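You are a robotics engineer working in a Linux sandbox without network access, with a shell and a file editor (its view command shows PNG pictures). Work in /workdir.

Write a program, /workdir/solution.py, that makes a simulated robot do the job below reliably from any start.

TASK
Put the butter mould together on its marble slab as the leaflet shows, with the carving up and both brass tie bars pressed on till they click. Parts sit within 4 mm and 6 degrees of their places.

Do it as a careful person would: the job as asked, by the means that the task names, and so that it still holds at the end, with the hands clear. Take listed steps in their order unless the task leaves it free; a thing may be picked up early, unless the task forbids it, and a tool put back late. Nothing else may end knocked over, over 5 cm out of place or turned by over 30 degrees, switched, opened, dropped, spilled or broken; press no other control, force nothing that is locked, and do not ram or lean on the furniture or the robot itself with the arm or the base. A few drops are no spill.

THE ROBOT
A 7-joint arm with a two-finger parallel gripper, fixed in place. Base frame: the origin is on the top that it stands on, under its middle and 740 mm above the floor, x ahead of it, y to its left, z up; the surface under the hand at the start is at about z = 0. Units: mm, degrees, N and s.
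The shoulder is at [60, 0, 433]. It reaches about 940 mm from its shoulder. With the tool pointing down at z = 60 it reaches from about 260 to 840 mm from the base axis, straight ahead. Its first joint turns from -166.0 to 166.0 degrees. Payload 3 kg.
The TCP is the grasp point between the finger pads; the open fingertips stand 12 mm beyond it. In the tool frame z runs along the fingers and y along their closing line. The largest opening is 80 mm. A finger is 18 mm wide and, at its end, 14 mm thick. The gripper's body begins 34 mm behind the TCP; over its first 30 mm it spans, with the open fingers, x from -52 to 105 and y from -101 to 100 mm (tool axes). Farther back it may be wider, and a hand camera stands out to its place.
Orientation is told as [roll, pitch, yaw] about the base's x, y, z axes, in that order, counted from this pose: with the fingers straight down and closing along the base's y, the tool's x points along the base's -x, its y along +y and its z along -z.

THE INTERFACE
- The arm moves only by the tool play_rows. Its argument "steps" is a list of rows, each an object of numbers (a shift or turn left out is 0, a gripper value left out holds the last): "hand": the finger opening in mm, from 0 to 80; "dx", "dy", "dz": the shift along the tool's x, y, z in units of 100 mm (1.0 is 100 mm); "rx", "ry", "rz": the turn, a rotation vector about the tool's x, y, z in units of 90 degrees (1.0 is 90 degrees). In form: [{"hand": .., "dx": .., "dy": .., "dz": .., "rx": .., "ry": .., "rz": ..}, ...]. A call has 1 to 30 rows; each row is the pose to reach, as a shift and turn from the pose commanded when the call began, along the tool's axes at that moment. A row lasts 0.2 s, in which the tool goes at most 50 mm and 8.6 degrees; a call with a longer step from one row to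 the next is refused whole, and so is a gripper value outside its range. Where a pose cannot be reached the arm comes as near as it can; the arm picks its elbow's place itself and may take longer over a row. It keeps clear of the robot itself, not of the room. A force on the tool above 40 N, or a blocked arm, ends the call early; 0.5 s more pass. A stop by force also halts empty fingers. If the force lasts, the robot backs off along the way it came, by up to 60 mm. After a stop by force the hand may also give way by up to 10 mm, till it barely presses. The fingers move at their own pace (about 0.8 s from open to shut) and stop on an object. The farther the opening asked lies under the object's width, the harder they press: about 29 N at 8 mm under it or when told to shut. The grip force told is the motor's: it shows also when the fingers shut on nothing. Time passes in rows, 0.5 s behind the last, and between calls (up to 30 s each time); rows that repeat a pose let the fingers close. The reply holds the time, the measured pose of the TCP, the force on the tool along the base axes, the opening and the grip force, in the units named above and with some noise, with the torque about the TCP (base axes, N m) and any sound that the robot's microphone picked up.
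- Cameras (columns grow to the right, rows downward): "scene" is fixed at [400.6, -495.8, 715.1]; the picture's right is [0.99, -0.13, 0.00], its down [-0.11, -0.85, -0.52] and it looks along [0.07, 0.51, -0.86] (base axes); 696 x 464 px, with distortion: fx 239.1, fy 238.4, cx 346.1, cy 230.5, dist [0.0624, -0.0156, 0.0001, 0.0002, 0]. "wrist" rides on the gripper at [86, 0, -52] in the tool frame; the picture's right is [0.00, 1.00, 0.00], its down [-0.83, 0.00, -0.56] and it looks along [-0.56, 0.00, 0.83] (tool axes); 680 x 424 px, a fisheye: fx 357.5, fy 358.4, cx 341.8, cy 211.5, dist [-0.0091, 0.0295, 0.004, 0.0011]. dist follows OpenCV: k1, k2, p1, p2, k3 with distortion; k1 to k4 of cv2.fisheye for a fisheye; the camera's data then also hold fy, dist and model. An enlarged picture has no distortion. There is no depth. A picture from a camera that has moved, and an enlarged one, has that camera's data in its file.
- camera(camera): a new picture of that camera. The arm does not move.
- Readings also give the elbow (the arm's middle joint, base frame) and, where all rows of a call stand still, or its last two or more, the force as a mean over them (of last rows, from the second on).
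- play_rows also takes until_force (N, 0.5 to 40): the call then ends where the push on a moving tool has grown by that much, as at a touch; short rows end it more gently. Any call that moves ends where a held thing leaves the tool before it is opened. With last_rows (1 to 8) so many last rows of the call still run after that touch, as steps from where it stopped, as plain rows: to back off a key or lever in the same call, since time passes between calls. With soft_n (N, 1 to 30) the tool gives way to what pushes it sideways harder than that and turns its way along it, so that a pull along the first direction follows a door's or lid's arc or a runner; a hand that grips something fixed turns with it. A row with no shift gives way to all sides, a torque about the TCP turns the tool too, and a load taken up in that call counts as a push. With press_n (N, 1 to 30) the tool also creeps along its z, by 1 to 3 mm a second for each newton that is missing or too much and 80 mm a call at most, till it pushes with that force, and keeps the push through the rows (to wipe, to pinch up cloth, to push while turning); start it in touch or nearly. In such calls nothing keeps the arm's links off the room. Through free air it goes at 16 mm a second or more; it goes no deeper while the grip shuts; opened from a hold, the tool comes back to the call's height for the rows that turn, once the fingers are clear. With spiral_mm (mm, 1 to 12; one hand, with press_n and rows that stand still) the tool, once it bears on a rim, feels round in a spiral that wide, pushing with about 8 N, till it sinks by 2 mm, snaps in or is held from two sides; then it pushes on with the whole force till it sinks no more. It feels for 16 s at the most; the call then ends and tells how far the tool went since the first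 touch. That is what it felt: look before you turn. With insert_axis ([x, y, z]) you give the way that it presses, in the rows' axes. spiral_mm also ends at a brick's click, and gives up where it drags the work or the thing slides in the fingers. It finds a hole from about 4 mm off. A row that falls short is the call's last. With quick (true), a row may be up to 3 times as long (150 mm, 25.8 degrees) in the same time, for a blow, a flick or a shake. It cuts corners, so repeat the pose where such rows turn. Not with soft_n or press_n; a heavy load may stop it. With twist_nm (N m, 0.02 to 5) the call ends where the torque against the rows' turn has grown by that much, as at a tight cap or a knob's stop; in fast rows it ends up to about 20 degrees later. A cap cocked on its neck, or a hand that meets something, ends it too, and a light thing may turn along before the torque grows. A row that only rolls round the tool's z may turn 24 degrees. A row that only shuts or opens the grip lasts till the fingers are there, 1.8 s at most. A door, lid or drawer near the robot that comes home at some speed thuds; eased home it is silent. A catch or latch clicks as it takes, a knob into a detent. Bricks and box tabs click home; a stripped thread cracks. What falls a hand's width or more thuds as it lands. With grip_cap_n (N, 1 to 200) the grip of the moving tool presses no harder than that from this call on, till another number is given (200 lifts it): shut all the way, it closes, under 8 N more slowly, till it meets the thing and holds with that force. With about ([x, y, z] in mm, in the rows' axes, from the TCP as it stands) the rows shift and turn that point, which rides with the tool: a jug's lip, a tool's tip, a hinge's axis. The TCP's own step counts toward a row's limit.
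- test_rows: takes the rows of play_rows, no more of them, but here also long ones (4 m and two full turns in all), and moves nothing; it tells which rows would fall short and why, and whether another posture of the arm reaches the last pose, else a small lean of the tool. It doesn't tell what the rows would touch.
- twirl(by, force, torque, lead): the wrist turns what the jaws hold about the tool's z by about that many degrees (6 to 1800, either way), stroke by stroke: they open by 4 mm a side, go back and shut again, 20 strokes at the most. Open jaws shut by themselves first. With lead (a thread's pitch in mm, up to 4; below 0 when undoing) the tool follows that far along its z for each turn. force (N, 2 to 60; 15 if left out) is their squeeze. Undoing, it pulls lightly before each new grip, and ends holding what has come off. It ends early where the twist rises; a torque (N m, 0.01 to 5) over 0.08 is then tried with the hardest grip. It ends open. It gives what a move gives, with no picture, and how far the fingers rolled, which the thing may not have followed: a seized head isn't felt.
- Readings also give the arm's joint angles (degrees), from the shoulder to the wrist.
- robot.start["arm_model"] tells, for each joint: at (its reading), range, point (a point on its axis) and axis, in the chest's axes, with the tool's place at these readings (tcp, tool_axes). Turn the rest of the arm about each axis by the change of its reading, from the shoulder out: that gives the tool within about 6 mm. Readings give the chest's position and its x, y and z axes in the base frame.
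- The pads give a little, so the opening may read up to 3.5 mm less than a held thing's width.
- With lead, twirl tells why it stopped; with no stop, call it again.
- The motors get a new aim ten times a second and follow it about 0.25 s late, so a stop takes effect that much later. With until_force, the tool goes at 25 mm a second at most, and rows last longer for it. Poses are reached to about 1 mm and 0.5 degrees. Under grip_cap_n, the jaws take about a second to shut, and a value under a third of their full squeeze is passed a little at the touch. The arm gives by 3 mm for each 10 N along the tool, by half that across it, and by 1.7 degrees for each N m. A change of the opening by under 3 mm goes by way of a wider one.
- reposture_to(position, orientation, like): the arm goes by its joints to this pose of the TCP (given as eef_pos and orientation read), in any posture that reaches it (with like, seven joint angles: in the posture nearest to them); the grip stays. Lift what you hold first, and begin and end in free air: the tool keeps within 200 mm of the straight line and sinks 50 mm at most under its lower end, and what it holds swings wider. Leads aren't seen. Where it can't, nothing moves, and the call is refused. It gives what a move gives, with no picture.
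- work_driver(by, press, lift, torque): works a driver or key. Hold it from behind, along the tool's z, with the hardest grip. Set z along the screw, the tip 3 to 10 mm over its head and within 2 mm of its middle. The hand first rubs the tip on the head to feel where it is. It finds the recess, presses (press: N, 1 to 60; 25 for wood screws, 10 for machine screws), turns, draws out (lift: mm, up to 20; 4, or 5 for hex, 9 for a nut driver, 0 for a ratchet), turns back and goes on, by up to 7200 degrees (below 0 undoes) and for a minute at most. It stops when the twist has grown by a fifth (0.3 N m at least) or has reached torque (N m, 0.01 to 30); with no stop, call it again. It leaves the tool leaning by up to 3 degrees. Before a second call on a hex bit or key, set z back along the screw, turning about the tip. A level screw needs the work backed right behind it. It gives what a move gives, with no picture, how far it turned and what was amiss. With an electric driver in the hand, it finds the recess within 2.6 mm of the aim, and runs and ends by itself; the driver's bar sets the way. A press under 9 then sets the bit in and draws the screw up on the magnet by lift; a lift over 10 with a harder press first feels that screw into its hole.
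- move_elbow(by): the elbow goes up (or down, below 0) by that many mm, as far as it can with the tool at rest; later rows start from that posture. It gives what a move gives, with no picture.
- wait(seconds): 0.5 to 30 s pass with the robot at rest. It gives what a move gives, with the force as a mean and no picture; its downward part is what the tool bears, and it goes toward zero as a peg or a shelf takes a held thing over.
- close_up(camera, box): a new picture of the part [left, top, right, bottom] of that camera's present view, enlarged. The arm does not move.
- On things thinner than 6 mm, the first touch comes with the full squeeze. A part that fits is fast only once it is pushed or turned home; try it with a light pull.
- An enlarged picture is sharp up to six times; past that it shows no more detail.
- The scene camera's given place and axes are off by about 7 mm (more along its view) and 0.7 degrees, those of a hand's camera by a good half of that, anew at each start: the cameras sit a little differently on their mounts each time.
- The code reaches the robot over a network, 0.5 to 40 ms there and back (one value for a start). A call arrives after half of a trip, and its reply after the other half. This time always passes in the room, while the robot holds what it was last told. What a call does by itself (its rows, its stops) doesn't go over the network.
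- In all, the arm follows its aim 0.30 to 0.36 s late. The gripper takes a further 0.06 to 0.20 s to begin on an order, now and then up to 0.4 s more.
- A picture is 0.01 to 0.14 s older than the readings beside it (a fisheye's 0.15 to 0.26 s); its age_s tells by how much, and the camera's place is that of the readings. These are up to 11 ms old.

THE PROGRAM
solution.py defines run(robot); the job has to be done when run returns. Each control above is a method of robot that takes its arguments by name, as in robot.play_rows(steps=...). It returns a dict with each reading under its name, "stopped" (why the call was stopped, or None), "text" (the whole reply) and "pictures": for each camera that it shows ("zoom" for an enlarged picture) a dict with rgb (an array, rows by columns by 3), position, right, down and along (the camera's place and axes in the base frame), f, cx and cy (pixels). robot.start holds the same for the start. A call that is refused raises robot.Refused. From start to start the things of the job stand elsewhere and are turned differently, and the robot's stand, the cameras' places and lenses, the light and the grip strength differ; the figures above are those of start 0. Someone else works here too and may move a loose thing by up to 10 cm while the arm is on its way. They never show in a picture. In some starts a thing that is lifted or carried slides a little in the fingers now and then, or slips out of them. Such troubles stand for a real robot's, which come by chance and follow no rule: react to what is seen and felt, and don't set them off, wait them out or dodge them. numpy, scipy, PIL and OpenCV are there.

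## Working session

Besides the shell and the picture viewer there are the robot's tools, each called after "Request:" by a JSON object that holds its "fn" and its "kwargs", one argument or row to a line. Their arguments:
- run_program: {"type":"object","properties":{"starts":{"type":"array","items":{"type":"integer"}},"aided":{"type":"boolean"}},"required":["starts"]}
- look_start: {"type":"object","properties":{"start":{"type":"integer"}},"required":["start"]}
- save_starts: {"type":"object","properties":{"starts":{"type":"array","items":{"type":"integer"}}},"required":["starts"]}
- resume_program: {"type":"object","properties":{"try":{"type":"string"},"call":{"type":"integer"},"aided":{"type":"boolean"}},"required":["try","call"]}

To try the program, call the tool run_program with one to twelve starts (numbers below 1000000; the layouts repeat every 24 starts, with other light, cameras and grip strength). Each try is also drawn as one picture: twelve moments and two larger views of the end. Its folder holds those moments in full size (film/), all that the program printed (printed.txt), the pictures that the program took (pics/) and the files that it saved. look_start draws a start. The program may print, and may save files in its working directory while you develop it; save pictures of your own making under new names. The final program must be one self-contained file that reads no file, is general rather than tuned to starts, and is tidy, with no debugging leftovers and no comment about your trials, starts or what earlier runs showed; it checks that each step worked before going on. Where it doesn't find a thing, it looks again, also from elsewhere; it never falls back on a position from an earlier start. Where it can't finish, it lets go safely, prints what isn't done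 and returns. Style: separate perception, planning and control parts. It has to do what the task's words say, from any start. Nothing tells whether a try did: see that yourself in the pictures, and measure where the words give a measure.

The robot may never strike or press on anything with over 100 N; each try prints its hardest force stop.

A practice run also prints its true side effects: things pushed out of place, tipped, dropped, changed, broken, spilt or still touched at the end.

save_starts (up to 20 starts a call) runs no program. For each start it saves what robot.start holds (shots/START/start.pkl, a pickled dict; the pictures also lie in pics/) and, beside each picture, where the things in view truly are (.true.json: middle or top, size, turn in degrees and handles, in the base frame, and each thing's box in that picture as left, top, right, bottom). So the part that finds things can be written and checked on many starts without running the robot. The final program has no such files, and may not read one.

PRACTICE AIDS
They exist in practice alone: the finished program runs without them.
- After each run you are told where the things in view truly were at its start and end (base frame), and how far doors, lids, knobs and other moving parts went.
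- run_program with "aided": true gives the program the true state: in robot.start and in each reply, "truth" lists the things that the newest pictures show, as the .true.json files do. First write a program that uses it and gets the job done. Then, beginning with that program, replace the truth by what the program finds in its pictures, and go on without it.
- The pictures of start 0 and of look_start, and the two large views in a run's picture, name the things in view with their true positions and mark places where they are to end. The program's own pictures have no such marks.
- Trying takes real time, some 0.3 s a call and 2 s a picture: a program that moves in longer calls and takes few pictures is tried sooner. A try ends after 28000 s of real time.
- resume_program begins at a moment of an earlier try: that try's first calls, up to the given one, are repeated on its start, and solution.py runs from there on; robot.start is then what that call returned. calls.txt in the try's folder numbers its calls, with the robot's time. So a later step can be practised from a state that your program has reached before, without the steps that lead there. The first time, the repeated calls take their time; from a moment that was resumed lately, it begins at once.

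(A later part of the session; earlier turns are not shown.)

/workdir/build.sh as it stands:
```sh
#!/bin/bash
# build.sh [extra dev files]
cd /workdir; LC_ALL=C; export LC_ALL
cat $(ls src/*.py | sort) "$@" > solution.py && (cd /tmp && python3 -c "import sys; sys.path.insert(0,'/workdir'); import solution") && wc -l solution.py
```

```bash
cd /workdir && tail -c +29001 src/e_planning.py; cat src/f_control.py
```

```text
# ======================================================================================
# Control
# ======================================================================================


class Trouble(Exception):
    """A step did not work."""


class Slip(Trouble):
    """The held part has left the fingers."""


class Arm:
    """The robot's own controls, in terms of poses."""

    ROW_TURN = 7.0
    ROWS = 30

    def __init__(self, robot):
        self.robot = robot
        self.clicks = 0
        self.read(robot.start)

    def read(self, reply):
        self.pose = shift(*reply["eef_pos"])
        self.pose[:3, :3] = Rotation.from_euler("xyz", reply["orientation"], degrees=True).as_matrix()
        self.pose = self.pose @ TOOL_DOWN
        self.joints = np.array(reply["joint angles"], float)
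        self.opening = reply["opening"]
        self.stopped = reply.get("stopped")
        sounds = " ".join(line for line in reply["text"].splitlines() if line.startswith("heard"))
        self.clicks += sounds.count("snap") + sounds.count("click")

    def rest(self, seconds=0.5):
        self.read(self.robot.wait(seconds=seconds))

    def picture(self):
        self.rest()
        return self.robot.camera(camera="wrist")["pictures"]["wrist"]

    def enlarged(self, box):
        return self.robot.close_up(camera="wrist", box=box)["pictures"]["zoom"]

    def play(self, steps, hand=None, **options):
        """Runs rows, given as poses in the tool's present frame."""
        rows = []
        for step in steps:
            values = np.r_[step[:3, 3] / 100, rotation_vector(step) / 90]
            rows.append(dict(zip(("dx", "dy", "dz", "rx", "ry", "rz"), values.tolist())))
            if hand is not None:
                rows[-1]["hand"] = float(hand)
        self.read(self.robot.play_rows(steps=rows, **options))

    def grip(self, opening):
        self.play([np.eye(4)] * 4, min(opening, WIDEST))

    def glide(self, target, stride=15.0, **options):
        """Goes straight to the target, `stride` mm a row; tells whether it got there without being stopped."""
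        while True:
            step = inverse(self.pose) @ target
            distance, angle = gap(self.pose, target)
            count = int(np.ceil(max(distance / stride, angle / min(self.ROW_TURN, stride), 1)))
            self.play([blend(np.eye(4), step, (row + 1) / count) for row in range(min(count, self.ROWS))], **options)
            if self.stopped or count <= self.ROWS or gap(self.pose, target)[0] > distance - stride:
                return not self.stopped and gap(self.pose, target)[0] < 6

    def follow(self, poses):
        """Goes through poses that are one row apart; tells whether it got to the end."""
        for leg in np.array_split(poses, -(-len(poses) // 24)) if poses else ():
            self.play([inverse(self.pose) @ pose for pose in leg])
            if self.stopped or not is_near(self.pose, leg[-1], 6, 1.4):
                return False
        return True

    def settle(self, target, tolerance, **options):
        """Takes out the error that joint friction leaves after a move; tells whether nothing stopped it."""
        for _ in range(6):
            if is_near(self.pose, target, tolerance, 0.7 * tolerance):
                break
            if not self.glide(blend(self.pose, target, 0.7), 4, **options):
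                return False
        return True

    def swing(self, pose, joints):
        """Goes by the joints; tells whether the robot agreed to."""
        orientation = Rotation.from_matrix((pose @ TOOL_DOWN)[:3, :3]).as_euler("xyz", degrees=True)
        try:
            self.read(self.robot.reposture_to(position=pose[:3, 3].tolist(), orientation=orientation.tolist(),
                                              like=joints.tolist()))
        except self.robot.Refused:
            return False
        return True

    def vertical(self):
        """The way down, in the tool's frame."""
        return -self.pose[2, :3]


class Hand:
    """Moves about, looks, and takes and puts parts; it knows what it holds."""

    def __init__(self, robot, scene, planner):
        self.arm = Arm(robot)
        self.scene = scene
        self.planner = planner
        self.lens = Lens()
        self.held = None        # the part between the fingers
        self.grip = None        # the tool's pose in that part's frame

    def load(self):
        return moved(self.held.shape.blocks, inverse(self.grip)) if self.held else []

    def clearance(self):
        return self.planner.clearance(self.arm.opening, self.held, load=self.load())

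    def check_hold(self):
        """Keeps the held part's pose up to date, and notices when it is gone."""
        if self.held:
            self.held.pose = self.arm.pose @ inverse(self.grip)
            if self.arm.opening < 0.6 * width_at(self.held.shape, self.grip):
                part, self.held = self.held, None
                self.scene.forget(part)
                self.arm.grip(0)
                raise Slip(f"the {part.shape.name} slipped out of the fingers")

    # ---- moving

    def check_way(self, arrived):
        if not arrived:
            self.arm.rest()
        self.check_hold()
        if not arrived:
            raise Trouble("the hand was held up on its way")

    def move(self, target, stride=15.0, **options):
        self.check_way(self.arm.glide(target, stride, **options))

    def settle(self, target, tolerance):
        self.check_way(self.arm.settle(target, tolerance, until_force=8))

    def rise(self, height):
        self.move(shift(z=height) @ self.arm.pose, 8)

    def travel(self, goal):
        """Goes to a pose by a way that keeps clear of the known things."""
        clearance = self.clearance()
        way_in = clearance.way_out(goal)
        if way_in is None:
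            raise Trouble("there is no way to the next pose")
        if is_near(self.arm.pose, goal, 60, 25) and clearance.can_glide([self.arm.pose, goal]):
            way_in = [goal, goal]
        else:
            self.cruise(way_in[-1], clearance)
        for corner in way_in[-2::-1]:
            if not is_near(self.arm.pose, corner, 2, 1):
                self.move(corner, 10, **({"until_force": 12} if clearance.lowest(corner) < CRUISE - 5 else {}))

    def cruise(self, pose, clearance):
        """Gets out into the open and goes to a roomy pose."""
        for attempt in range(4):
            way_out = clearance.way_out(self.arm.pose) or [self.arm.pose, shift(z=40) @ self.arm.pose]
            for corner in way_out[1:] + [shift(z=50) @ way_out[-1]] * (attempt > 1):
                if not is_near(self.arm.pose, corner, 2, 1):
                    self.arm.glide(corner, 15)
                    self.check_hold()
            route = clearance.route(self.arm.pose, pose)
            arrived = route is not None and self.arm.follow(route)
            self.check_way(not (route and self.arm.stopped))
            self.straighten(clearance)
            if arrived:
                return
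        raise Trouble("the arm finds no way")

    def straighten(self, clearance):
        """Takes out, in small steps and with the tool at rest, the twist that the arm gathers as it follows rows."""
        pose, joints = self.arm.pose, clearance.posture(self.arm.pose)
        count = 0 if joints is None else int(np.abs(joints - self.arm.joints).max() / 30 + 0.5)
        for like in np.linspace(self.arm.joints, joints, count + 1)[1:] if count else ():
            self.arm.swing(pose, like)
            self.check_hold()

    # ---- looking

    def look(self):
        picture = self.arm.picture()
        self.check_hold()
        return View(picture, self.lens, moved(finger_blocks(self.arm.opening), self.arm.pose) + ROBOT_FOOT)

    def look_closely(self, view, points):
        """An enlargement of the part of the present view that shows the points."""
        pixels = view.project(points)
        low = np.maximum(pixels.min(axis=0) - 12, 0)
        high = np.minimum(pixels.max(axis=0) + 12, (view.width, view.height))
        return View(self.arm.enlarged([int(value) for value in (*low, *high)]), self.lens, view.covers)

    def look_from(self, pose):
        self.travel(pose)
        return self.look().behind(moved(self.load(), self.arm.pose))

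    def look_at(self, target, distance, swerve=0.0, pitch=10.0):
        """A view of a point from about this distance, or None; the heading is counted from the way outward."""
        bearing = self.planner.kinematics.bearing(target)
        pose = self.clearance().viewpoint(target, distance, bearing + swerve, pitch)
        return None if pose is None else self.look_from(pose)

    def look_at_held(self):
        """Measures how the held part sits between the fingers; gives the view."""
        view = self.look()
        if self.scene.locate_held(self.held, self.arm.pose, [view]):
            self.grip = inverse(self.held.pose) @ self.arm.pose
        return view

    # ---- handling parts

    def take(self, grasp):
        """From its hover pose, grasps a part and lifts it."""
        part, pick = grasp.part, grasp.pick()
        self.move(pick @ shift(z=-0.6 * HOVER), 5, until_force=8)
        self.settle(pick @ shift(z=-0.6 * HOVER), 1.2)
        self.move(pick, 3, until_force=6)
        self.settle(pick, 0.8)
        self.arm.grip(0)
        if abs(self.arm.opening - grasp.width()) > 4:
            self.arm.grip(grasp.opening())
            self.move(grasp.hover(), 8)
            raise Trouble(f"the fingers missed the {part.shape.name}")
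        error = inverse(pick) @ self.arm.pose
        self.held, self.grip = part, grasp.grip @ shift(error[0, 3], 0, error[2, 3])
        self.move(shift(z=25) @ self.arm.pose, 4)
        self.move(shift(z=HOVER) @ pick, 10)

    def let_go(self):
        part, self.held = self.held, None
        self.arm.grip(width_at(part.shape, self.grip) + RELEASE)

    def lower(self, target, depth, stride, force):
        """Goes straight down till the hand is `depth` under the target, or meets something; tells the height left."""
        start = (self.arm.pose - target)[2, 3]
        for height in np.linspace(start, -depth, int(np.ceil(abs(start + depth) / (12 * stride))) + 1)[1:]:
            aim = blend(shift(z=target[2, 3] - self.arm.pose[2, 3]) @ self.arm.pose, target, 0.6)
            self.arm.glide(shift(z=height) @ aim, stride, until_force=force)
            self.check_hold()
            if self.arm.stopped:
                break
        return (self.arm.pose - target)[2, 3]

    def feel_in(self):
        """Feels for the opening under the held part."""
        self.arm.play([np.eye(4)] * 3, press_n=5, spiral_mm=3.5, insert_axis=self.arm.vertical().tolist())
        self.check_hold()

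    def put_down(self, place):
        """From above it, sets the held part down at a place on the table."""
        part, target = self.held, place @ self.grip
        self.lower(shift(z=10) @ target, 0, 5, 5)
        if not self.arm.stopped:
            self.settle(shift(z=10) @ target, 0.6)
            self.lower(target, 10, 1.0, 3)
        height = (self.arm.pose - target)[2, 3]
        self.let_go()
        part.pose = part.shape.righted(place)
        if abs(height) > 4 or np.abs(place[2, :3]).max() < 0.999:
            self.scene.forget(part)
        self.rise(HOVER)

    def draw(self, pull):
        """From above it, presses on a part and draws it along the table."""
        touch = pull.part.pose @ pull.touch
        self.move(shift(z=10) @ touch, 4, until_force=6)
        self.lower(touch, 6, 1.0, 4)
        down, step = self.arm.vertical(), self.arm.pose[:3, :3].T @ pull.step[:3, 3]
        count = min(Arm.ROWS - 2, int(np.linalg.norm(step) / 3) + 1)
        self.arm.play([shift(*3 * down)] * 2 + [shift(*3 * down + step * (row + 1) / count) for row in range(count)])
        pull.part.pose = pull.step @ pull.part.pose
        self.scene.forget(pull.part)
        self.rise(40)

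    def press_on(self, touch, force):
        """Presses with the shut fingertips where the pose `touch` has them; tells how far above it they stopped."""
        self.arm.grip(0)
        self.travel(shift(z=40) @ touch)
        self.lower(shift(z=12) @ touch, 0, 3, 5)
        height = self.lower(touch, 12, 1.2, force)
        self.rise(40 - height)
        return height
```

```bash
cd /workdir && cat src/g_job.py; cat dbg.py; cat dev.py
```

```text
# ======================================================================================
# The job
# ======================================================================================


class Job:
    PATIENCE = 30       # moves that may be made without getting a further part in

    def __init__(self, robot):
        self.scene = Scene()
        self.planner = Planner(Kinematics(robot.start), self.scene)
        self.hand = Hand(robot, self.scene, self.planner)
        self.arm = self.hand.arm
        self.surveys = self.searches = 0
        self.keep_clear = None      # the place of a part whose neighbour is being put aside
        self.stuck = False          # whether a part in the mould has withstood pressing

    @contextmanager
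    def heading_for(self, pose):
        """If the steps toward a pose of the tool fail, another way will be planned the next time."""
        try:
            yield
        except Trouble as trouble:
            if not isinstance(trouble, Slip):
                self.planner.shunned.append(pose)
            raise

    # ---- finding things

    def survey(self):
        """Views of the whole table, from other places each time."""
        poses = list(self.planner.survey_poses((0, 9, -9, 18, -18)[self.surveys % 5]))
        self.surveys += 1
        if gap(self.arm.pose, poses[0])[0] > gap(self.arm.pose, poses[3])[0]:
            poses = poses[3::-1] + poses[:3:-1]
        return [self.hand.look_from(pose) for pose in poses if self.hand.clearance().way_out(pose)]

    def views_round(self, target, distance, swerves, pitches=itertools.repeat(10)):
        views = [self.hand.look_at(target, distance, swerve, pitch) for swerve, pitch in zip(swerves, pitches)]
        return [view for view in views if view is not None]

    def explore(self):
        """Finds the things, and learns the camera's errors on the slab."""
        if self.arm.pose[2, 3] < 380:
            self.hand.move(shift(z=400 - self.arm.pose[2, 3]) @ self.arm.pose, 40)
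        views = self.survey()
        self.hand.lens.learn_table(views)
        self.scene.find_room(views)
        if not self.scene.find_slab(views):
            raise Trouble("the slab was not found")
        self.calibrate()
        self.scene.find_stand(views)
        if self.scene.stand:
            views += self.views_round(self.scene.stand.middle() + 20 * UP, 300, (-60, 60))
            self.scene.find_stand(views)
        self.scene.find_parts(views)
        self.scene.leads = [(shape, None) for shape in Scene.KIT for _ in range(self.scene.missing(shape))]
        self.scene.explored = True

    def calibrate(self):
        slab, views = self.scene.slab, []
        for distance, swerve, pitch in ((330, -90, 15), (400, 0, 30), (230, 0, 10), (330, 90, 15)):
            view = self.hand.look_at(slab.middle(), distance, swerve, pitch)
            if view is not None:
                views.append(self.hand.look_closely(view, corners_of(slab.blocks())))
        fit = calibrate_mount(slab.pose, views) if views else Fit(slab.pose)
        if fit.support < Scene.SUPPORT:
            self.hand.lens.mount, self.scene.slab = np.zeros(6), None
            raise Trouble("the slab was not where it seemed to be")
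        self.scene.set_slab(fit.pose)

    def search(self, shape, place):
        """Looks for a missing part: first round the place where it was last known, then all over the table."""
        if place is not None and self.search_near(shape, place):
            return
        places = self.scene.strays(shape, self.survey())
        places += [thing.middle() for thing in (self.scene.stand, self.scene.slab) if thing is not None]
        if not any(self.search_near(shape, place) for place in places):
            raise Trouble(f"no {shape.name} was found")

    def search_near(self, shape, place):
        """Looks round a place, from other sides each time; tells whether the part was found."""
        swerves = np.array([-85, 0, 85]) + (0, 25, -25)[self.searches % 3]
        self.searches += 1
        views = self.views_round(place, 320, swerves, (10, -20, 10))
        part = self.scene.find_fallen(shape, place, views) if views else None
        if part is None:
            return False
        if np.linalg.norm((part.middle() - place)[:2]) > 70 or part.attitude() != UPRIGHT or shape in MARKS:
            heading = yaw_of(part.pose) - self.planner.kinematics.bearing(part.middle())
            closer = self.views_round(part.middle(), 220, sorted(wrap(heading + np.array([-90, 90]))), (20, 20))
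            self.scene.parts.remove(part)
            part = self.scene.find_fallen(shape, part.middle(), views + closer)
            if part is None:
                return False
            if shape in MARKS:
                self.scene.orient(part, views + closer)
        seat = self.planner.seat_under(part)
        self.scene.review(part, views)
        if seat is not None and shape is self.scene.next_shape() and not self.stuck:
            self.scene.build_in(part, seat)
            self.press_home(part)
        return True

    def find_mould(self):
        """Looks for the slab when it is not where it was."""
        views = self.views_round(self.scene.slab.middle(), 380, (-70, 0, 70))
        if not (self.scene.locate_mould(views) or self.scene.find_slab(views) or self.scene.find_slab(self.survey())):
            raise Trouble("the slab was not found again")

    def sight(self, part, pose):
        """Goes to a pose near a part and looks; tells whether the part was about as expected."""
        before = part.pose
        if not self.scene.locate(part, [self.hand.look_from(pose)], 8):
            self.scene.forget(part)
            raise Trouble(f"the {part.shape.name} is no longer at its place")
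        return is_near(before, part.pose, 15, 12)

    # ---- taking a part

    def fetch(self, shape):
        """Makes one move toward holding a part of this shape; what has fallen is seen to first."""
        parts = self.scene.loose(shape)
        parts = (list(filter(self.scene.on_slab, self.scene.loose()))
                 or [part for part in parts if part.attitude() != UPRIGHT] or parts)
        move = min(filter(None, map(self.planner.grasp_to_advance, parts)), key=lambda grasp: grasp.awkwardness, default=None)
        move, self.keep_clear = move or first(map(self.planner.way_to_take, parts)), None
        for part in parts:
            if move is None:
                move, self.keep_clear = self.planner.blocker(part), part.middle()
        if move is None:
            self.planner.shunned.clear()
            self.scene.forget(parts[0])
            raise Trouble(f"the {parts[0].shape.name} cannot be reached")
        (self.take if isinstance(move, Grasp) else self.pull)(move)

    def take(self, grasp):
        self.arm.grip(grasp.opening())
        with self.heading_for(grasp.pick()):
            if self.sight(grasp.part, grasp.hover()) and self.planner.can_pick(grasp, margin=0.5):
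                self.hand.take(grasp)
                self.stuck = False

    def pull(self, pull):
        self.arm.grip(0)
        with self.heading_for(pull.part.pose @ pull.touch):
            if self.sight(pull.part, pull.hover()):
                self.hand.draw(pull)

    def put_aside(self):
        """Sets the held part on the table, as upright as its grip allows."""
        hand, part = self.hand, self.hand.held
        place = self.planner.parking(part, hand.grip, self.keep_clear)
        if place is None:
            self.planner.shunned.clear()
            raise Trouble(f"there is no room to put the {part.shape.name} down")
        with self.heading_for(place @ hand.grip):
            grip = hand.grip
            hand.travel(shift(z=HOVER) @ place @ grip)
            hand.look_at_held()
            if is_near(grip, hand.grip, 12, 8) and self.planner.can_set(part, hand.grip, place, HOVER):
                hand.put_down(place)

    # ---- building a part in

    def line_up(self, seat):
        """Brings the held part just over the entry of its seat; tells whether its grip still allows that."""
        hand, part = self.hand, self.hand.held
        entry = HANDLING[part.shape].entry

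        def gate():
            return shift(z=entry + GATE) @ self.scene.slab.pose @ seat

        for height in (30, 0, 0, 0):
            target = shift(z=height) @ gate() @ hand.grip
            if height and not hand.clearance().way_out(target):
                target = hand.clearance().way_out(gate() @ hand.grip)[-1]
            hand.travel(target)
            if not height:
                hand.settle(target, 0.5)
            if not self.scene.locate_mould([hand.look_at_held()]):
                self.find_mould()
                return False
            if not self.planner.can_set(part, hand.grip, self.scene.slab.pose @ seat, entry):
                return False
            if is_near(part.pose, gate(), 1.5, 1.0):
                break
        hand.settle(gate() @ hand.grip, 0.4)
        return True

    def insert(self, seat):
        """Lowers the held part from the gate into its seat, and lets go of it."""
        hand, part = self.hand, self.hand.held
        entry, target = HANDLING[part.shape].entry, self.scene.slab.pose @ seat @ hand.grip
        gate, clicks = self.arm.pose, self.arm.clicks
        if hand.lower(shift(z=entry) @ target, 4, 0.9, 4) > -3 and self.arm.stopped:
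            hand.feel_in()
        if hand.lower(target, 4, 1.5, 8) > 5:
            hand.feel_in()
            if hand.lower(target, 4, 1.5, 8) > 6:
                hand.move(gate, 4)
                raise Trouble(f"the {part.shape.name} did not go in")
        if part.shape is BAR:
            hand.lower(target, 12, 1.2, 22)
        height = (self.arm.pose - target)[2, 3]
        hand.let_go()
        self.scene.build_in(part, seat)
        part.fast = self.arm.clicks > clicks
        hand.rise(max(entry + GATE, 30))
        if abs(height) > 2 or not self.scene.is_home(part, [hand.look()]):
            self.press_home(part)

    def press_home(self, part):
        """Presses on a part in the mould, and feels whether it then stands at its proper height."""
        clicks = self.arm.clicks
        for x in HANDLING[part.shape].pressing:
            touch = first(self.planner.touches(part, [(x, 0)]))
            if touch is not None and abs(self.hand.press_on(part.pose @ touch, 22)) > 3:
                self.stuck = True
                self.scene.forget(part)
                raise Trouble(f"the {part.shape.name} does not sit in its place")
        part.fast |= self.arm.clicks > clicks

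    def install(self, shape):
        """Makes one move toward having a further part of this shape in the mould."""
        part = self.hand.held
        if part is None:
            return self.fetch(shape) if self.scene.loose(shape) else self.search(shape, None)
        seat = self.planner.seat_for(part, self.hand.grip) if part.shape is shape and self.keep_clear is None else None
        if seat is None:
            return self.put_aside()
        with self.heading_for(self.scene.slab.pose @ seat @ self.hand.grip):
            lined_up = self.line_up(seat)
        if lined_up:
            self.insert(seat)

    def inspect(self):
        """Looks the finished mould over from two sides, and presses on what seems to stand proud."""
        views = self.views_round(self.scene.slab.middle() + 50 * UP, 240, (-50, 50), (0, 0))
        for part in self.scene.built():
            if not self.scene.is_home(part, views):
                self.press_home(part)

    # ---- the whole

    def assemble(self):
        """Tells whether the mould is finished."""
        moves = most = 0
        while moves < self.PATIENCE:
            moves += 1
            if len(self.scene.built()) > most:
                moves, most = 0, len(self.scene.built())
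                self.planner.shunned.clear()
            try:
                if not self.scene.explored:
                    self.explore()
                elif self.scene.leads and self.hand.held is None:
                    self.search(*self.scene.leads.pop(0))
                elif self.scene.next_shape() is not None:
                    self.install(self.scene.next_shape())
                else:
                    self.inspect()
                    return True
            except Trouble as trouble:
                print(f"Trying again: {trouble}")
        return False

    def withdraw(self):
        """Puts down what is still in the hand, and moves the hand clear of the things."""
        for _ in range(4):
            try:
                if self.hand.held is not None:
                    self.put_aside()
                if self.hand.held is None:
                    return self.scene.slab and self.hand.look_at(self.scene.slab.middle(), 330)
            except Trouble as trouble:
                print(f"While withdrawing: {trouble}")

    def report(self, inspected):
        undone = [f"{count - len(self.scene.built(shape))} {shape.name} not in place"
                  for shape, count in Scene.KIT.items() if len(self.scene.built(shape)) < count]
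        undone += ["no click heard from a tie bar" for bar in self.scene.built(BAR) if not bar.fast]
        undone += [] if inspected else ["the last check"]
        print("Not done: " + "; ".join(undone) if undone else "The butter mould is put together.")


def run(robot):
    job = Job(robot)
    inspected = job.assemble()
    job.withdraw()
    job.report(inspected)


# ---- DEV ONLY
import pickle, time, traceback
np.set_printoptions(precision=1,suppress=True,linewidth=200)
import builtins
_F=open('log.txt','w')
def print(*a,**k):
    builtins.print(*a,file=_F,flush=True)
    if not str(a[0]).startswith((' ','#')): builtins.print(*a)
_LOG=[]; _ST={'n':0,'truth':None,'t':0}
class _R:
    def __init__(s,r): s._r=r; s.start=r.start; s.Refused=r.Refused
    def __getattr__(s,name):
        f=getattr(s._r,name)
        def g(**k):
            _ST['n']+=1
            try: d=f(**k)
            except s.Refused as e: print('   #%d REFUSED %s %s'%(_ST['n'],name,str(e)[:120])); raise
            if d.get('truth'): _ST['truth']=d['truth']
            _ST['t']=d.get('t',_ST['t'])
            keys=('t:','eef_pos','orientation','wrist_force','ft_torque','opening','gripper_force','joint angles','elbow','chest','mean force','truth','joints allow','stops so far')
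            x=' | '.join(l[:170] for l in d['text'].split('\n') if l and not l.startswith(keys))
            if x and name not in('camera','close_up') and not (x.startswith('stopped in row') and 'as much as was asked' in x and 'heard' not in x):
                x=x.replace("the force on the tool changed by as much as was asked; the commanded pose now lies on the row's line","F")
                print('   #%d %s pos %s op %s: %s'%(_ST['n'],name,d.get('eef_pos'),d.get('opening'),x[:330]))
            return d
        return g
def _fmt(a):
    if isinstance(a,Thing): return a.shape.name
    if isinstance(a,Shape): return a.name
    if isinstance(a,Grasp): return 'G(%s at %s grip %s %s roll %.0f)'%(a.part.shape.name,a.part.pose[:2,3],a.grip[:3,3],rotation_vector(a.grip@TOOL_DOWN),gap(a.grip,a.closing)[1])
    if isinstance(a,Pull): return 'Pull(%s at %s by %s)'%(a.part.shape.name,a.part.pose[:2,3],a.step[:2,3])
    if isinstance(a,np.ndarray) and a.shape==(4,4): return 'P(%s %.0f)'%(a[:3,3],yaw_of(a))
    if isinstance(a,Fit): return 'Fit(%s %.2f n%d d%.1f)'%(_fmt(a.pose),a.support,a.count,a.doubt)
    if isinstance(a,float): return '%.1f'%a
    if isinstance(a,list): return '[%d]'%len(a)
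    return str(a)[:60]
def _trace(cls,name,post=None,pre=True):
    if not hasattr(cls,name): return
    f=getattr(cls,name)
    def g(self,*a,**k):
        if pre: print('#%d t%.0f %s(%s)'%(_ST['n'],_ST['t'],name,', '.join(map(_fmt,a))))
        before=post(self,a,None,None) if post else None
        r=f(self,*a,**k)
        if post: post(self,a,r,before if before is not None else 0)
        return r
    setattr(cls,name,g)
def _d(A,B):
    d=inverse(A)@B; return np.r_[d[:3,3],rotation_vector(d)]
_last=[None]
_rp=refine_pose
def refine_pose(*a,**k):
    r=_rp(*a,**k); _last.append(r); del _last[:-12]; return r
def _sup(pose):
    f=[x for x in _last if x is not None and x.pose is pose]
    return 'sup %.2f n%d d%.1f'%(f[-1].support,f[-1].count,f[-1].doubt) if f else 'nofit '+' '.join('%.2f/%.1f'%(x.support,x.doubt) for x in _last[-2:] if x)
def _p_part(self,a,r,b):
    if b is None: return a[0].pose.copy()
    print('     %s -> %s %s %s'%(a[0].shape.name,r,_d(b,a[0].pose),_sup(a[0].pose)))
def _p_mould(self,a,r,b):
    if b is None: return self.slab.pose.copy()
    print('     mould -> %s %s z%.1f %s'%(r,_d(b,self.slab.pose)[[0,1,5]],self.slab.pose[2,3],_sup(self.slab.pose)))
def _p_seat(self,a,r,b):
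    if b is not None: print('     seating %s %s'%(_d(self.slab.pose@a[0].seat,r.pose),_sup(r.pose)))
def _p_low(self,a,r,b):
    if b is not None: print('     lower -> %.1f %s'%(r,_d(a[0],self.arm.pose)[:2]))
def _p_scene(self,a,r,b):
    if b is not None: print('     scene:',', '.join('%s %s %.0f'%(t.shape.name,t.pose[:3,3].round(),yaw_of(t.pose)) for t in self.scene.things() if t.seat is None),'mount',self.hand.lens.mount)
for _n in ('survey','calibrate','find_mould','take','put_aside','line_up','insert','press_home','inspect','withdraw','search','pull'): _trace(Job,_n)
for _n in ('explore',): _trace(Job,_n,_p_scene)
for _n in ('put_down','feel_in'): _trace(Hand,_n)
_trace(Hand,'lower',_p_low,False)
_trace(Scene,'locate',_p_part,False); _trace(Scene,'locate_held',_p_part,False); _trace(Scene,'locate_mould',_p_mould,False); _trace(Scene,'seating',_p_seat,False)
def _p_cruise(self,a,r,b):
    if b is not None:
        q=self.planner.kinematics.solve(self.arm.pose)
        if q is None or np.abs(q-self.arm.joints).max()>25: print('     posture',self.arm.joints.round(),None if q is None else q.round())
_trace(Hand,'cruise',_p_cruise,False)
def _p_str(self,a,r,b):
    if b is None: return (self.arm.joints.round(),self.arm.pose,_ST['t'])
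    if _ST['t']>b[2] and (gap(b[1],self.arm.pose)[0]>2 or _ST.get('v')): print('     straighten',b[0],'->',self.arm.joints.round(),'tool %.1f %.1f'%gap(b[1],self.arm.pose),'%.1fs'%(_ST['t']-b[2]))
_trace(Hand,'straighten',_p_str,False)
_FALL=[]
_ff=Scene.find_fallen
def _ff2(self,shape,place,views):
    things=[(t.shape.name,t.pose.copy(),t.seat,False) for t in self.things()]
    r=_ff(self,shape,place,views)
    _FALL.append(dict(shape=shape.name,place=place,things=things,looks=[v.index for v in views],found=None if r is None else r.pose.copy(),n=_ST['n']))
    tr=[t for v in views for t in (_LOG[v.index]['truth'] or []) if shape.name in t['name']]
    tr=min(tr,key=lambda t:np.linalg.norm(np.subtract(t['centre'],place if r is None else r.middle())),default=None)
    print('     fallen %s ->'%shape.name,None if r is None else '%s att %d up %s'%(r.middle(),r.attitude(),(r.pose[2,:3]*100).round()),'true',tr and (tr['centre'],tr.get('tilt'),tr['foot_top_z']))
    return r
Scene.find_fallen=_ff2
def _p_or(self,a,r,b):
    if b is None: return a[0].pose.copy()
    print('     orient',['%.2f'%mark_evidence(a[0].shape,a[0].shape.turned(b,h),[v.behind(self.obstacles(a[0])) for v in a[1]]) for h in LOOKALIKES[a[0].shape]],'up',(a[0].pose[2,:3]*100).round())
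_trace(Scene,'orient',_p_or,False)
_look=Hand.look
def _look2(self):
    v=_look(self); v.index=len(_LOG)
    _LOG.append(dict(n=_ST['n'],tool=self.arm.pose,opening=self.arm.opening,mount=self.lens.mount.copy(),table=self.lens.table.copy(),truth=_ST['truth'],
        things=[(t.shape.name,t.pose.copy(),t.seat,t is self.held) for t in self.scene.things()],grip=self.grip,by=[f.name for f in traceback.extract_stack()[-5:-1]]))
    return v
Hand.look=_look2
_run=run
def run(robot):
    t0=time.process_time()
    try: _run(_R(robot))
    finally:
        pickle.dump(_LOG,open('looks.pkl','wb')); pickle.dump(_FALL,open('falls.pkl','wb')); print('END calls',_ST['n'],'t',_ST['t'],'cpu %.0f'%(time.process_time()-t0))
import glob,pickle,sys,time,os
for _f in sorted(glob.glob('/workdir/src/*.py')): exec(compile(open(_f).read(),_f,'exec'))
from PIL import Image
np.set_printoptions(precision=2,suppress=True,linewidth=170)
SH={'marble slab':SLAB,'carved plate':PLATE,'grooved side board':SIDE,'dark end board':END,'brass tie bar':BAR,'butter press':PRESS}
def true_pose(t):
    return flat_pose(*t['centre'][:2],t['foot_top_z'][0],t['yaw']+(90 if t['name'] in('dark end board','brass tie bar') else 0))
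def draw(view,shape,pose,img=None,blocks=(),tol=0.5):
    img=view.rgb.astype(np.uint8).copy() if img is None else img
    p=EdgeProbe(view,shape,pose,3,blocks)
    if p.count:
        f,w=p.match(np.zeros(p.count),tol)
        for q,ww in zip(p.pixels,w): cv2.circle(img,tuple((q*16).round().astype(int)),20,(int(255*(1-ww)),0 if ww<.5 else 255,255 if ww>=.5 else 0),-1,cv2.LINE_AA,4)
    return img
def montage(ims,path,cols,size=None):
    ims=[Image.fromarray(i) for i in ims]
    if size:
        for i in ims: i.thumbnail((size,size))
    w=max(i.size[0] for i in ims); h=max(i.size[1] for i in ims)
    W=Image.new('RGB',(w*cols,h*((len(ims)+cols-1)//cols)))
    for k,i in enumerate(ims): W.paste(i,((k%cols)*w,(k//cols)*h))
    W.save(path)
def ortho(view,pose,xr,yr,z,ppm=10,grid=5):
    xs=np.arange(xr[0],xr[1],1/ppm); ys=np.arange(yr[1],yr[0],-1/ppm)
    X,Y=np.meshgrid(xs,ys); P=transform(pose,np.dstack([X,Y,np.full_like(X,z)]))
    im=view.colours(view.project(P)).clip(0,255).astype(np.uint8)
    if grid:
        for x in range(int(np.ceil(xr[0]/grid))*grid,int(xr[1]),grid):
            u=int(round((x-xr[0])*ppm)); im[::4,u]=(255,0,0); cv2.putText(im,str(x),(u+1,10),0,0.35,(255,255,0))
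        for y in range(int(np.ceil(yr[0]/grid))*grid+grid,int(yr[1]),grid):
            u=int(round((yr[1]-y)*ppm)); im[min(u,len(im)-1),::4]=(255,0,0); cv2.putText(im,str(y),(1,u-1),0,0.35,(255,255,0))
    return im

def layout(n):
    """all true things of layout n"""
    import json
    th={}
    fs=glob.glob('/workdir/shots/%d/pics/*.true.json'%n)+glob.glob('/workdir/shots/%d/pics/*.true.json'%(n+24))
    for f in fs:
        for t in json.load(open(f))['things']: th[(t['name'],round(t['centre'][0]/8),round(t['centre'][1]/8))]=t
    return list(th.values())
def cmp_scene(sc,truth):
    out=[]
    for th in sc.things():
        nm={'side board':'grooved side board','end board':'dark end board','tie bar':'brass tie bar','leaflet':'butter mould leaflet'}.get(th.shape.name,th.shape.name)
        Ts=[true_pose(t)@shift(y=-97*('leaflet' in nm)) for t in truth if t['name']==nm]
        if not Ts: out.append(th.shape.name+' ?'); continue
        T=min(Ts,key=lambda T:np.linalg.norm(T[:3,3]-th.pose[:3,3])); d=inverse(T)@th.pose
        a=wrap(yaw_of(d),360 if th.shape in(SIDE,LEAFLET) else 180); e=np.linalg.norm(d[:3,3])
        bad=e>(5 if th.shape not in(LEAFLET,STAND) else 12) or abs(a)>3
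        out.append(('!!' if bad else '')+'%s %.0f/%.0f'%(th.shape.name.split()[-2 if 'board'==th.shape.name.split()[-1] else -1],e,a))
    miss=[s.name for s in Scene.KIT if sc.missing(s)]
    return ', '.join(out)+('  MISSING '+str(miss) if miss else '')

import json
NAMES={s.name:s for s in (SLAB,PLATE,SIDE,END,BAR,PRESS,STAND,LEAFLET)}
def load_looks(run):
    L=pickle.load(open(run+'/looks.pkl','rb'))
    fs=sorted(glob.glob(run+'/pics/*_wrist.json'),key=lambda f:int(os.path.basename(f).split('_')[0]))[1:]
    for l,f in zip(L,fs[-len(L):]): l['file']=f[:-5]
    return L
def load_pic(f):
    p=json.load(open(f+'.json')); p['rgb']=np.array(Image.open(f+'.png').convert('RGB')); return p
def view_of(l):
    lens=Lens(); lens.mount=l['mount']; lens.table=l['table']
    return View(load_pic(l['file']),lens,moved(finger_blocks(l['opening']),l['tool'])+ROBOT_FOOT)
def scene_of(l):
    sc=Scene(); held=None
    for name,pose,seat,h in l['things']:
        sh=NAMES[name] if name in NAMES else [s for s in globals().values() if isinstance(s,Shape) and s.name==name][0]
        t=Thing(sh,pose.copy(),seat)
        if sh is SLAB: sc.slab=t
        elif sh is LEAFLET: sc.leaflet=t
        elif sh is STAND: sc.stand=t
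        else: sc.parts.append(t)
        if h: held=t
    return sc,held
```

```bash
cd /workdir && ./build.sh dbg.py
```

```text
2522 solution.py
```

Request:
{"fn": "run_program", "kwargs": {
  "starts": [1,2,3,6,11,19],
  "aided": true
}}

```text
start 1: the program ran to its end; ended at 901 s after 510 calls; force stops 0; side effects: none; picture: runs/019_start1/film.png
truly, at the start (base frame, mm): marble slab middle [249.0, 252.0, 43.0], turned -145.0 degrees; carved plate middle [216.0, 39.0, 8.0], turned -68.0 degrees; grooved side board middle [223.0, 685.0, 26.0], turned 0.0 degrees; dark end board middle [266.0, 463.0, 32.0], turned -87.0 degrees; grooved side board middle [464.0, 646.0, 26.0], turned 64.0 degrees; dark end board middle [268.0, 419.0, 32.0], turned -87.0 degrees; butter press middle [321.0, 38.0, 37.0], turned -100.0 degrees; brass tie bar middle [491.0, -26.0, 8.0], turned -62.0 degrees; brass tie bar middle [368.0, -87.0, 8.0], turned -145.0 degrees; board stand middle [265.0, 491.0, 9.0], turned -87.0 degrees; butter mould leaflet middle [537.0, 278.0, 133.0], turned -99.0 degrees
truly, at the end (base frame, mm): marble slab middle [249.0, 252.0, 43.0], turned -145.0 degrees; carved plate middle [249.0, 253.0, 32.0], turned 35.0 degrees; grooved side board middle [227.0, 285.0, 50.0], turned -145.0 degrees; dark end board middle [298.0, 287.0, 50.0], turned -145.0 degrees; grooved side board middle [272.0, 221.0, 50.0], turned 35.0 degrees; dark end board middle [201.0, 219.0, 50.0], turned -145.0 degrees; butter press middle [249.0, 253.0, 77.0], turned -145.0 degrees; brass tie bar middle [188.0, 209.0, 84.0], turned -145.0 degrees; brass tie bar middle [311.0, 296.0, 84.0], turned 35.0 degrees; butter mould leaflet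 middle [537.0, 278.0, 133.0], turned -99.0 degrees; board stand middle [265.0, 492.0, 9.0], turned -87.0 degrees
The butter mould is put together.
END calls 510 t 901.4 cpu 119

start 2: the program ran to its end; ended at 812 s after 469 calls; force stops 0; side effects: none; picture: runs/019_start2/film.png
truly, at the start (base frame, mm): marble slab middle [242.0, 528.0, 43.0], turned -177.0 degrees; carved plate middle [135.0, 333.0, 8.0], turned -76.0 degrees; grooved side board middle [175.0, 815.0, 32.0], turned -178.0 degrees; dark end board middle [178.0, 715.0, 32.0], turned -88.0 degrees; grooved side board middle [177.0, 763.0, 32.0], turned -178.0 degrees; dark end board middle [180.0, 671.0, 32.0], turned -88.0 degrees; butter press middle [365.0, 210.0, 37.0], turned 167.0 degrees; brass tie bar middle [359.0, 339.0, 8.0], turned -108.0 degrees; brass tie bar middle [297.0, 103.0, 8.0], turned 119.0 degrees; butter mould leaflet middle [534.0, 486.0, 133.0], turned -87.0 degrees
truly, at the end (base frame, mm): marble slab middle [241.0, 527.0, 43.0], turned -177.0 degrees; carved plate middle [242.0, 528.0, 32.0], turned 3.0 degrees; grooved side board middle [240.0, 566.0, 50.0], turned -177.0 degrees; dark end board middle [182.0, 524.0, 50.0], turned -178.0 degrees; grooved side board middle [243.0, 488.0, 50.0], turned 3.0 degrees; dark end board middle [302.0, 530.0, 50.0], turned -178.0 degrees; butter press middle [241.0, 526.0, 77.0], turned -177.0 degrees; brass tie bar middle [316.0, 531.0, 84.0], turned -177.0 degrees; brass tie bar middle [166.0, 524.0, 84.0], turned -177.0 degrees; butter mould leaflet middle [534.0, 486.0, 133.0], turned -87.0 degrees; board stand middle [177.0, 748.0, 9.0], turned -90.0 degrees
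Trying again: the carved plate slipped out of the fingers
Trying again: the hand was held up on its way
Trying again: the tie bar slipped out of the fingers
Trying again: the hand was held up on its way
The butter mould is put together.
END calls 469 t 812.0 cpu 88

start 3: the program ran to its end; ended at 652 s after 408 calls; force stops 0; side effects: none; picture: runs/019_start3/film.png
truly, at the start (base frame, mm): marble slab middle [407.0, 249.0, 43.0], turned -2.0 degrees; carved plate middle [596.0, 167.0, 8.0], turned -11.0 degrees; grooved side board middle [351.0, 373.0, 26.0], turned -168.0 degrees; dark end board middle [203.0, 280.0, 32.0], turned 0.0 degrees; grooved side board middle [29.0, 329.0, 26.0], turned -99.0 degrees; dark end board middle [247.0, 280.0, 32.0], turned 0.0 degrees; butter press middle [639.0, 327.0, 37.0], turned 15.0 degrees; brass tie bar middle [785.0, 317.0, 8.0], turned 158.0 degrees; brass tie bar middle [866.0, 83.0, 8.0], turned 60.0 degrees; butter mould leaflet middle [374.0, 535.0, 133.0], turned 1.0 degrees; board stand middle [175.0, 280.0, 9.0], turned 0.0 degrees
truly, at the end (base frame, mm): marble slab middle [406.0, 249.0, 43.0], turned -2.0 degrees; carved plate middle [406.0, 249.0, 32.0], turned -2.0 degrees; grooved side board middle [405.0, 209.0, 50.0], turned -2.0 degrees; dark end board middle [346.0, 251.0, 50.0], turned -2.0 degrees; grooved side board middle [407.0, 288.0, 50.0], turned 178.0 degrees; dark end board middle [466.0, 246.0, 50.0], turned -2.0 degrees; butter press middle [406.0, 248.0, 77.0], turned -2.0 degrees; brass tie bar middle [331.0, 251.0, 84.0], turned 178.0 degrees; brass tie bar middle [481.0, 246.0, 84.0], turned 178.0 degrees; butter mould leaflet middle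 [374.0, 535.0, 133.0], turned 1.0 degrees; board stand middle [172.0, 280.0, 9.0], turned -1.0 degrees
Trying again: the end board slipped out of the fingers
The butter mould is put together.
END calls 408 t 651.8 cpu 66

start 6: the program ran to its end; ended at 836 s after 471 calls; force stops 0; side effects: none; picture: runs/019_start6/film.png
truly, at the start (base frame, mm): marble slab middle [347.0, -46.0, 43.0], turned -51.0 degrees; carved plate middle [371.0, -286.0, 8.0], turned -179.0 degrees; grooved side board middle [834.0, -289.0, 26.0], turned 145.0 degrees; dark end board middle [587.0, -270.0, 32.0], turned 158.0 degrees; grooved side board middle [790.0, -123.0, 26.0], turned -17.0 degrees; dark end board middle [547.0, -254.0, 32.0], turned 158.0 degrees; butter press middle [181.0, -265.0, 37.0], turned 148.0 degrees; brass tie bar middle [32.0, -175.0, 8.0], turned 164.0 degrees; brass tie bar middle [58.0, -345.0, 8.0], turned -133.0 degrees; butter mould leaflet middle [366.0, -504.0, 133.0], turned 174.0 degrees
truly, at the end (base frame, mm): marble slab middle [348.0, -46.0, 43.0], turned -51.0 degrees; grooved side board middle [317.0, -71.0, 50.0], turned -51.0 degrees; dark end board middle [309.0, 1.0, 50.0], turned 129.0 degrees; grooved side board middle [378.0, -21.0, 50.0], turned 129.0 degrees; dark end board middle [385.0, -93.0, 50.0], turned 129.0 degrees; butter press middle [347.0, -45.0, 77.0], turned 129.0 degrees; brass tie bar middle [301.0, 13.0, 84.0], turned -52.0 degrees; brass tie bar middle [395.0, -104.0, 84.0], turned -51.0 degrees; board stand middle [614.0, -281.0, 9.0], turned 158.0 degrees
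Trying again: the tie bar slipped out of the fingers
Trying again: the tie bar slipped out of the fingers
The butter mould is put together.
END calls 471 t 835.9 cpu 92

start 11: the program ran to its end; ended at 421 s after 775 calls; force stops 0; side effects: none; picture: runs/019_start11/film.png
truly, at the start (base frame, mm): marble slab middle [490.0, 190.0, 43.0], turned -126.0 degrees; carved plate middle [200.0, 9.0, 8.0], turned 135.0 degrees; grooved side board middle [806.0, 423.0, 32.0], turned 137.0 degrees; dark end board middle [737.0, 351.0, 32.0], turned -133.0 degrees; grooved side board middle [519.0, 492.0, 26.0], turned 59.0 degrees; dark end board middle [707.0, 319.0, 32.0], turned -133.0 degrees; butter press middle [358.0, 16.0, 37.0], turned -144.0 degrees; brass tie bar middle [338.0, -141.0, 8.0], turned 6.0 degrees; brass tie bar middle [284.0, 125.0, 8.0], turned -65.0 degrees
truly, at the end (base frame, mm): marble slab middle [490.0, 190.0, 43.0], turned -126.0 degrees; carved plate middle [249.0, -76.0, 8.0], turned 134.0 degrees; grooved side board middle [806.0, 423.0, 32.0], turned 137.0 degrees; dark end board middle [737.0, 351.0, 32.0], turned -133.0 degrees; grooved side board middle [519.0, 492.0, 26.0], turned 59.0 degrees; dark end board middle [707.0, 319.0, 32.0], turned -133.0 degrees; butter press middle [358.0, 16.0, 37.0], turned -144.0 degrees; brass tie bar middle [338.0, -141.0, 8.0], turned 6.0 degrees; brass tie bar middle [284.0, 125.0, 8.0], turned -65.0 degrees
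Trying again: the arm finds no way
Trying again: the arm finds no way
Trying again: the arm finds no way
Trying again: the arm finds no way
Trying again: the arm finds no way
Trying again: the arm finds no way
Trying again: the arm finds no way
Trying again: the arm finds no way
Trying again: the arm finds no way
Trying again: the arm finds no way
Trying again: the arm finds no way
Trying again: the arm finds no way
Trying again: the arm finds no way
Trying again: the arm finds no way
Trying again: the arm finds no way
Trying again: the arm finds no way
Trying again: the arm finds no way
Trying again: the arm finds no way
Trying again: the arm finds no way
Trying again: the arm finds no way
Trying again: the arm finds no way
Trying again: the arm finds no way
Trying again: the arm finds no way
Trying again: the arm finds no way
Trying again: the arm finds no way
Trying again: the arm finds no way
Trying again: the arm finds no way
Trying again: the arm finds no way
While withdrawing: the arm finds no way
While withdrawing: the arm finds no way
While withdrawing: the arm finds no way
While withdrawing: the arm finds no way
Not done: 1 carved plate not in place; 2 side board not in place; 2 end board not in place; 2 tie bar not in place; 1 butter press not in place; the last check
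END calls 775 t 421.1 cpu 75

start 19: the program ran to its end; ended at 887 s after 452 calls; force stops 0; side effects: none; picture: runs/019_start19/film.png
truly, at the start (base frame, mm): marble slab middle [419.0, 53.0, 43.0], turned -128.0 degrees; carved plate middle [205.0, -8.0, 8.0], turned -124.0 degrees; grooved side board middle [287.0, 186.0, 26.0], turned -121.0 degrees; dark end board middle [563.0, 308.0, 32.0], turned -159.0 degrees; grooved side board middle [608.0, 326.0, 32.0], turned 111.0 degrees; dark end board middle [522.0, 292.0, 32.0], turned -159.0 degrees; butter press middle [318.0, -144.0, 37.0], turned -109.0 degrees; brass tie bar middle [154.0, -364.0, 8.0], turned 70.0 degrees; brass tie bar middle [48.0, -205.0, 8.0], turned -51.0 degrees; butter mould leaflet middle [593.0, -193.0, 133.0], turned -131.0 degrees
truly, at the end (base frame, mm): marble slab middle [419.0, 53.0, 43.0], turned -128.0 degrees; carved plate middle [419.0, 52.0, 32.0], turned -128.0 degrees; grooved side board middle [388.0, 77.0, 50.0], turned -128.0 degrees; dark end board middle [455.0, 100.0, 50.0], turned -128.0 degrees; grooved side board middle [450.0, 28.0, 50.0], turned 52.0 degrees; dark end board middle [382.0, 6.0, 50.0], turned 52.0 degrees; butter press middle [420.0, 52.0, 77.0], turned 52.0 degrees; brass tie bar middle [373.0, -6.0, 84.0], turned 52.0 degrees; brass tie bar middle [465.0, 112.0, 84.0], turned -128.0 degrees; butter mould leaflet middle [593.0, -193.0, 133.0], turned -131.0 degrees; board stand middle [590.0, 319.0, 9.0], turned -159.0 degrees
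Trying again: the butter press is no longer at its place
The butter mould is put together.
END calls 452 t 886.8 cpu 137
```

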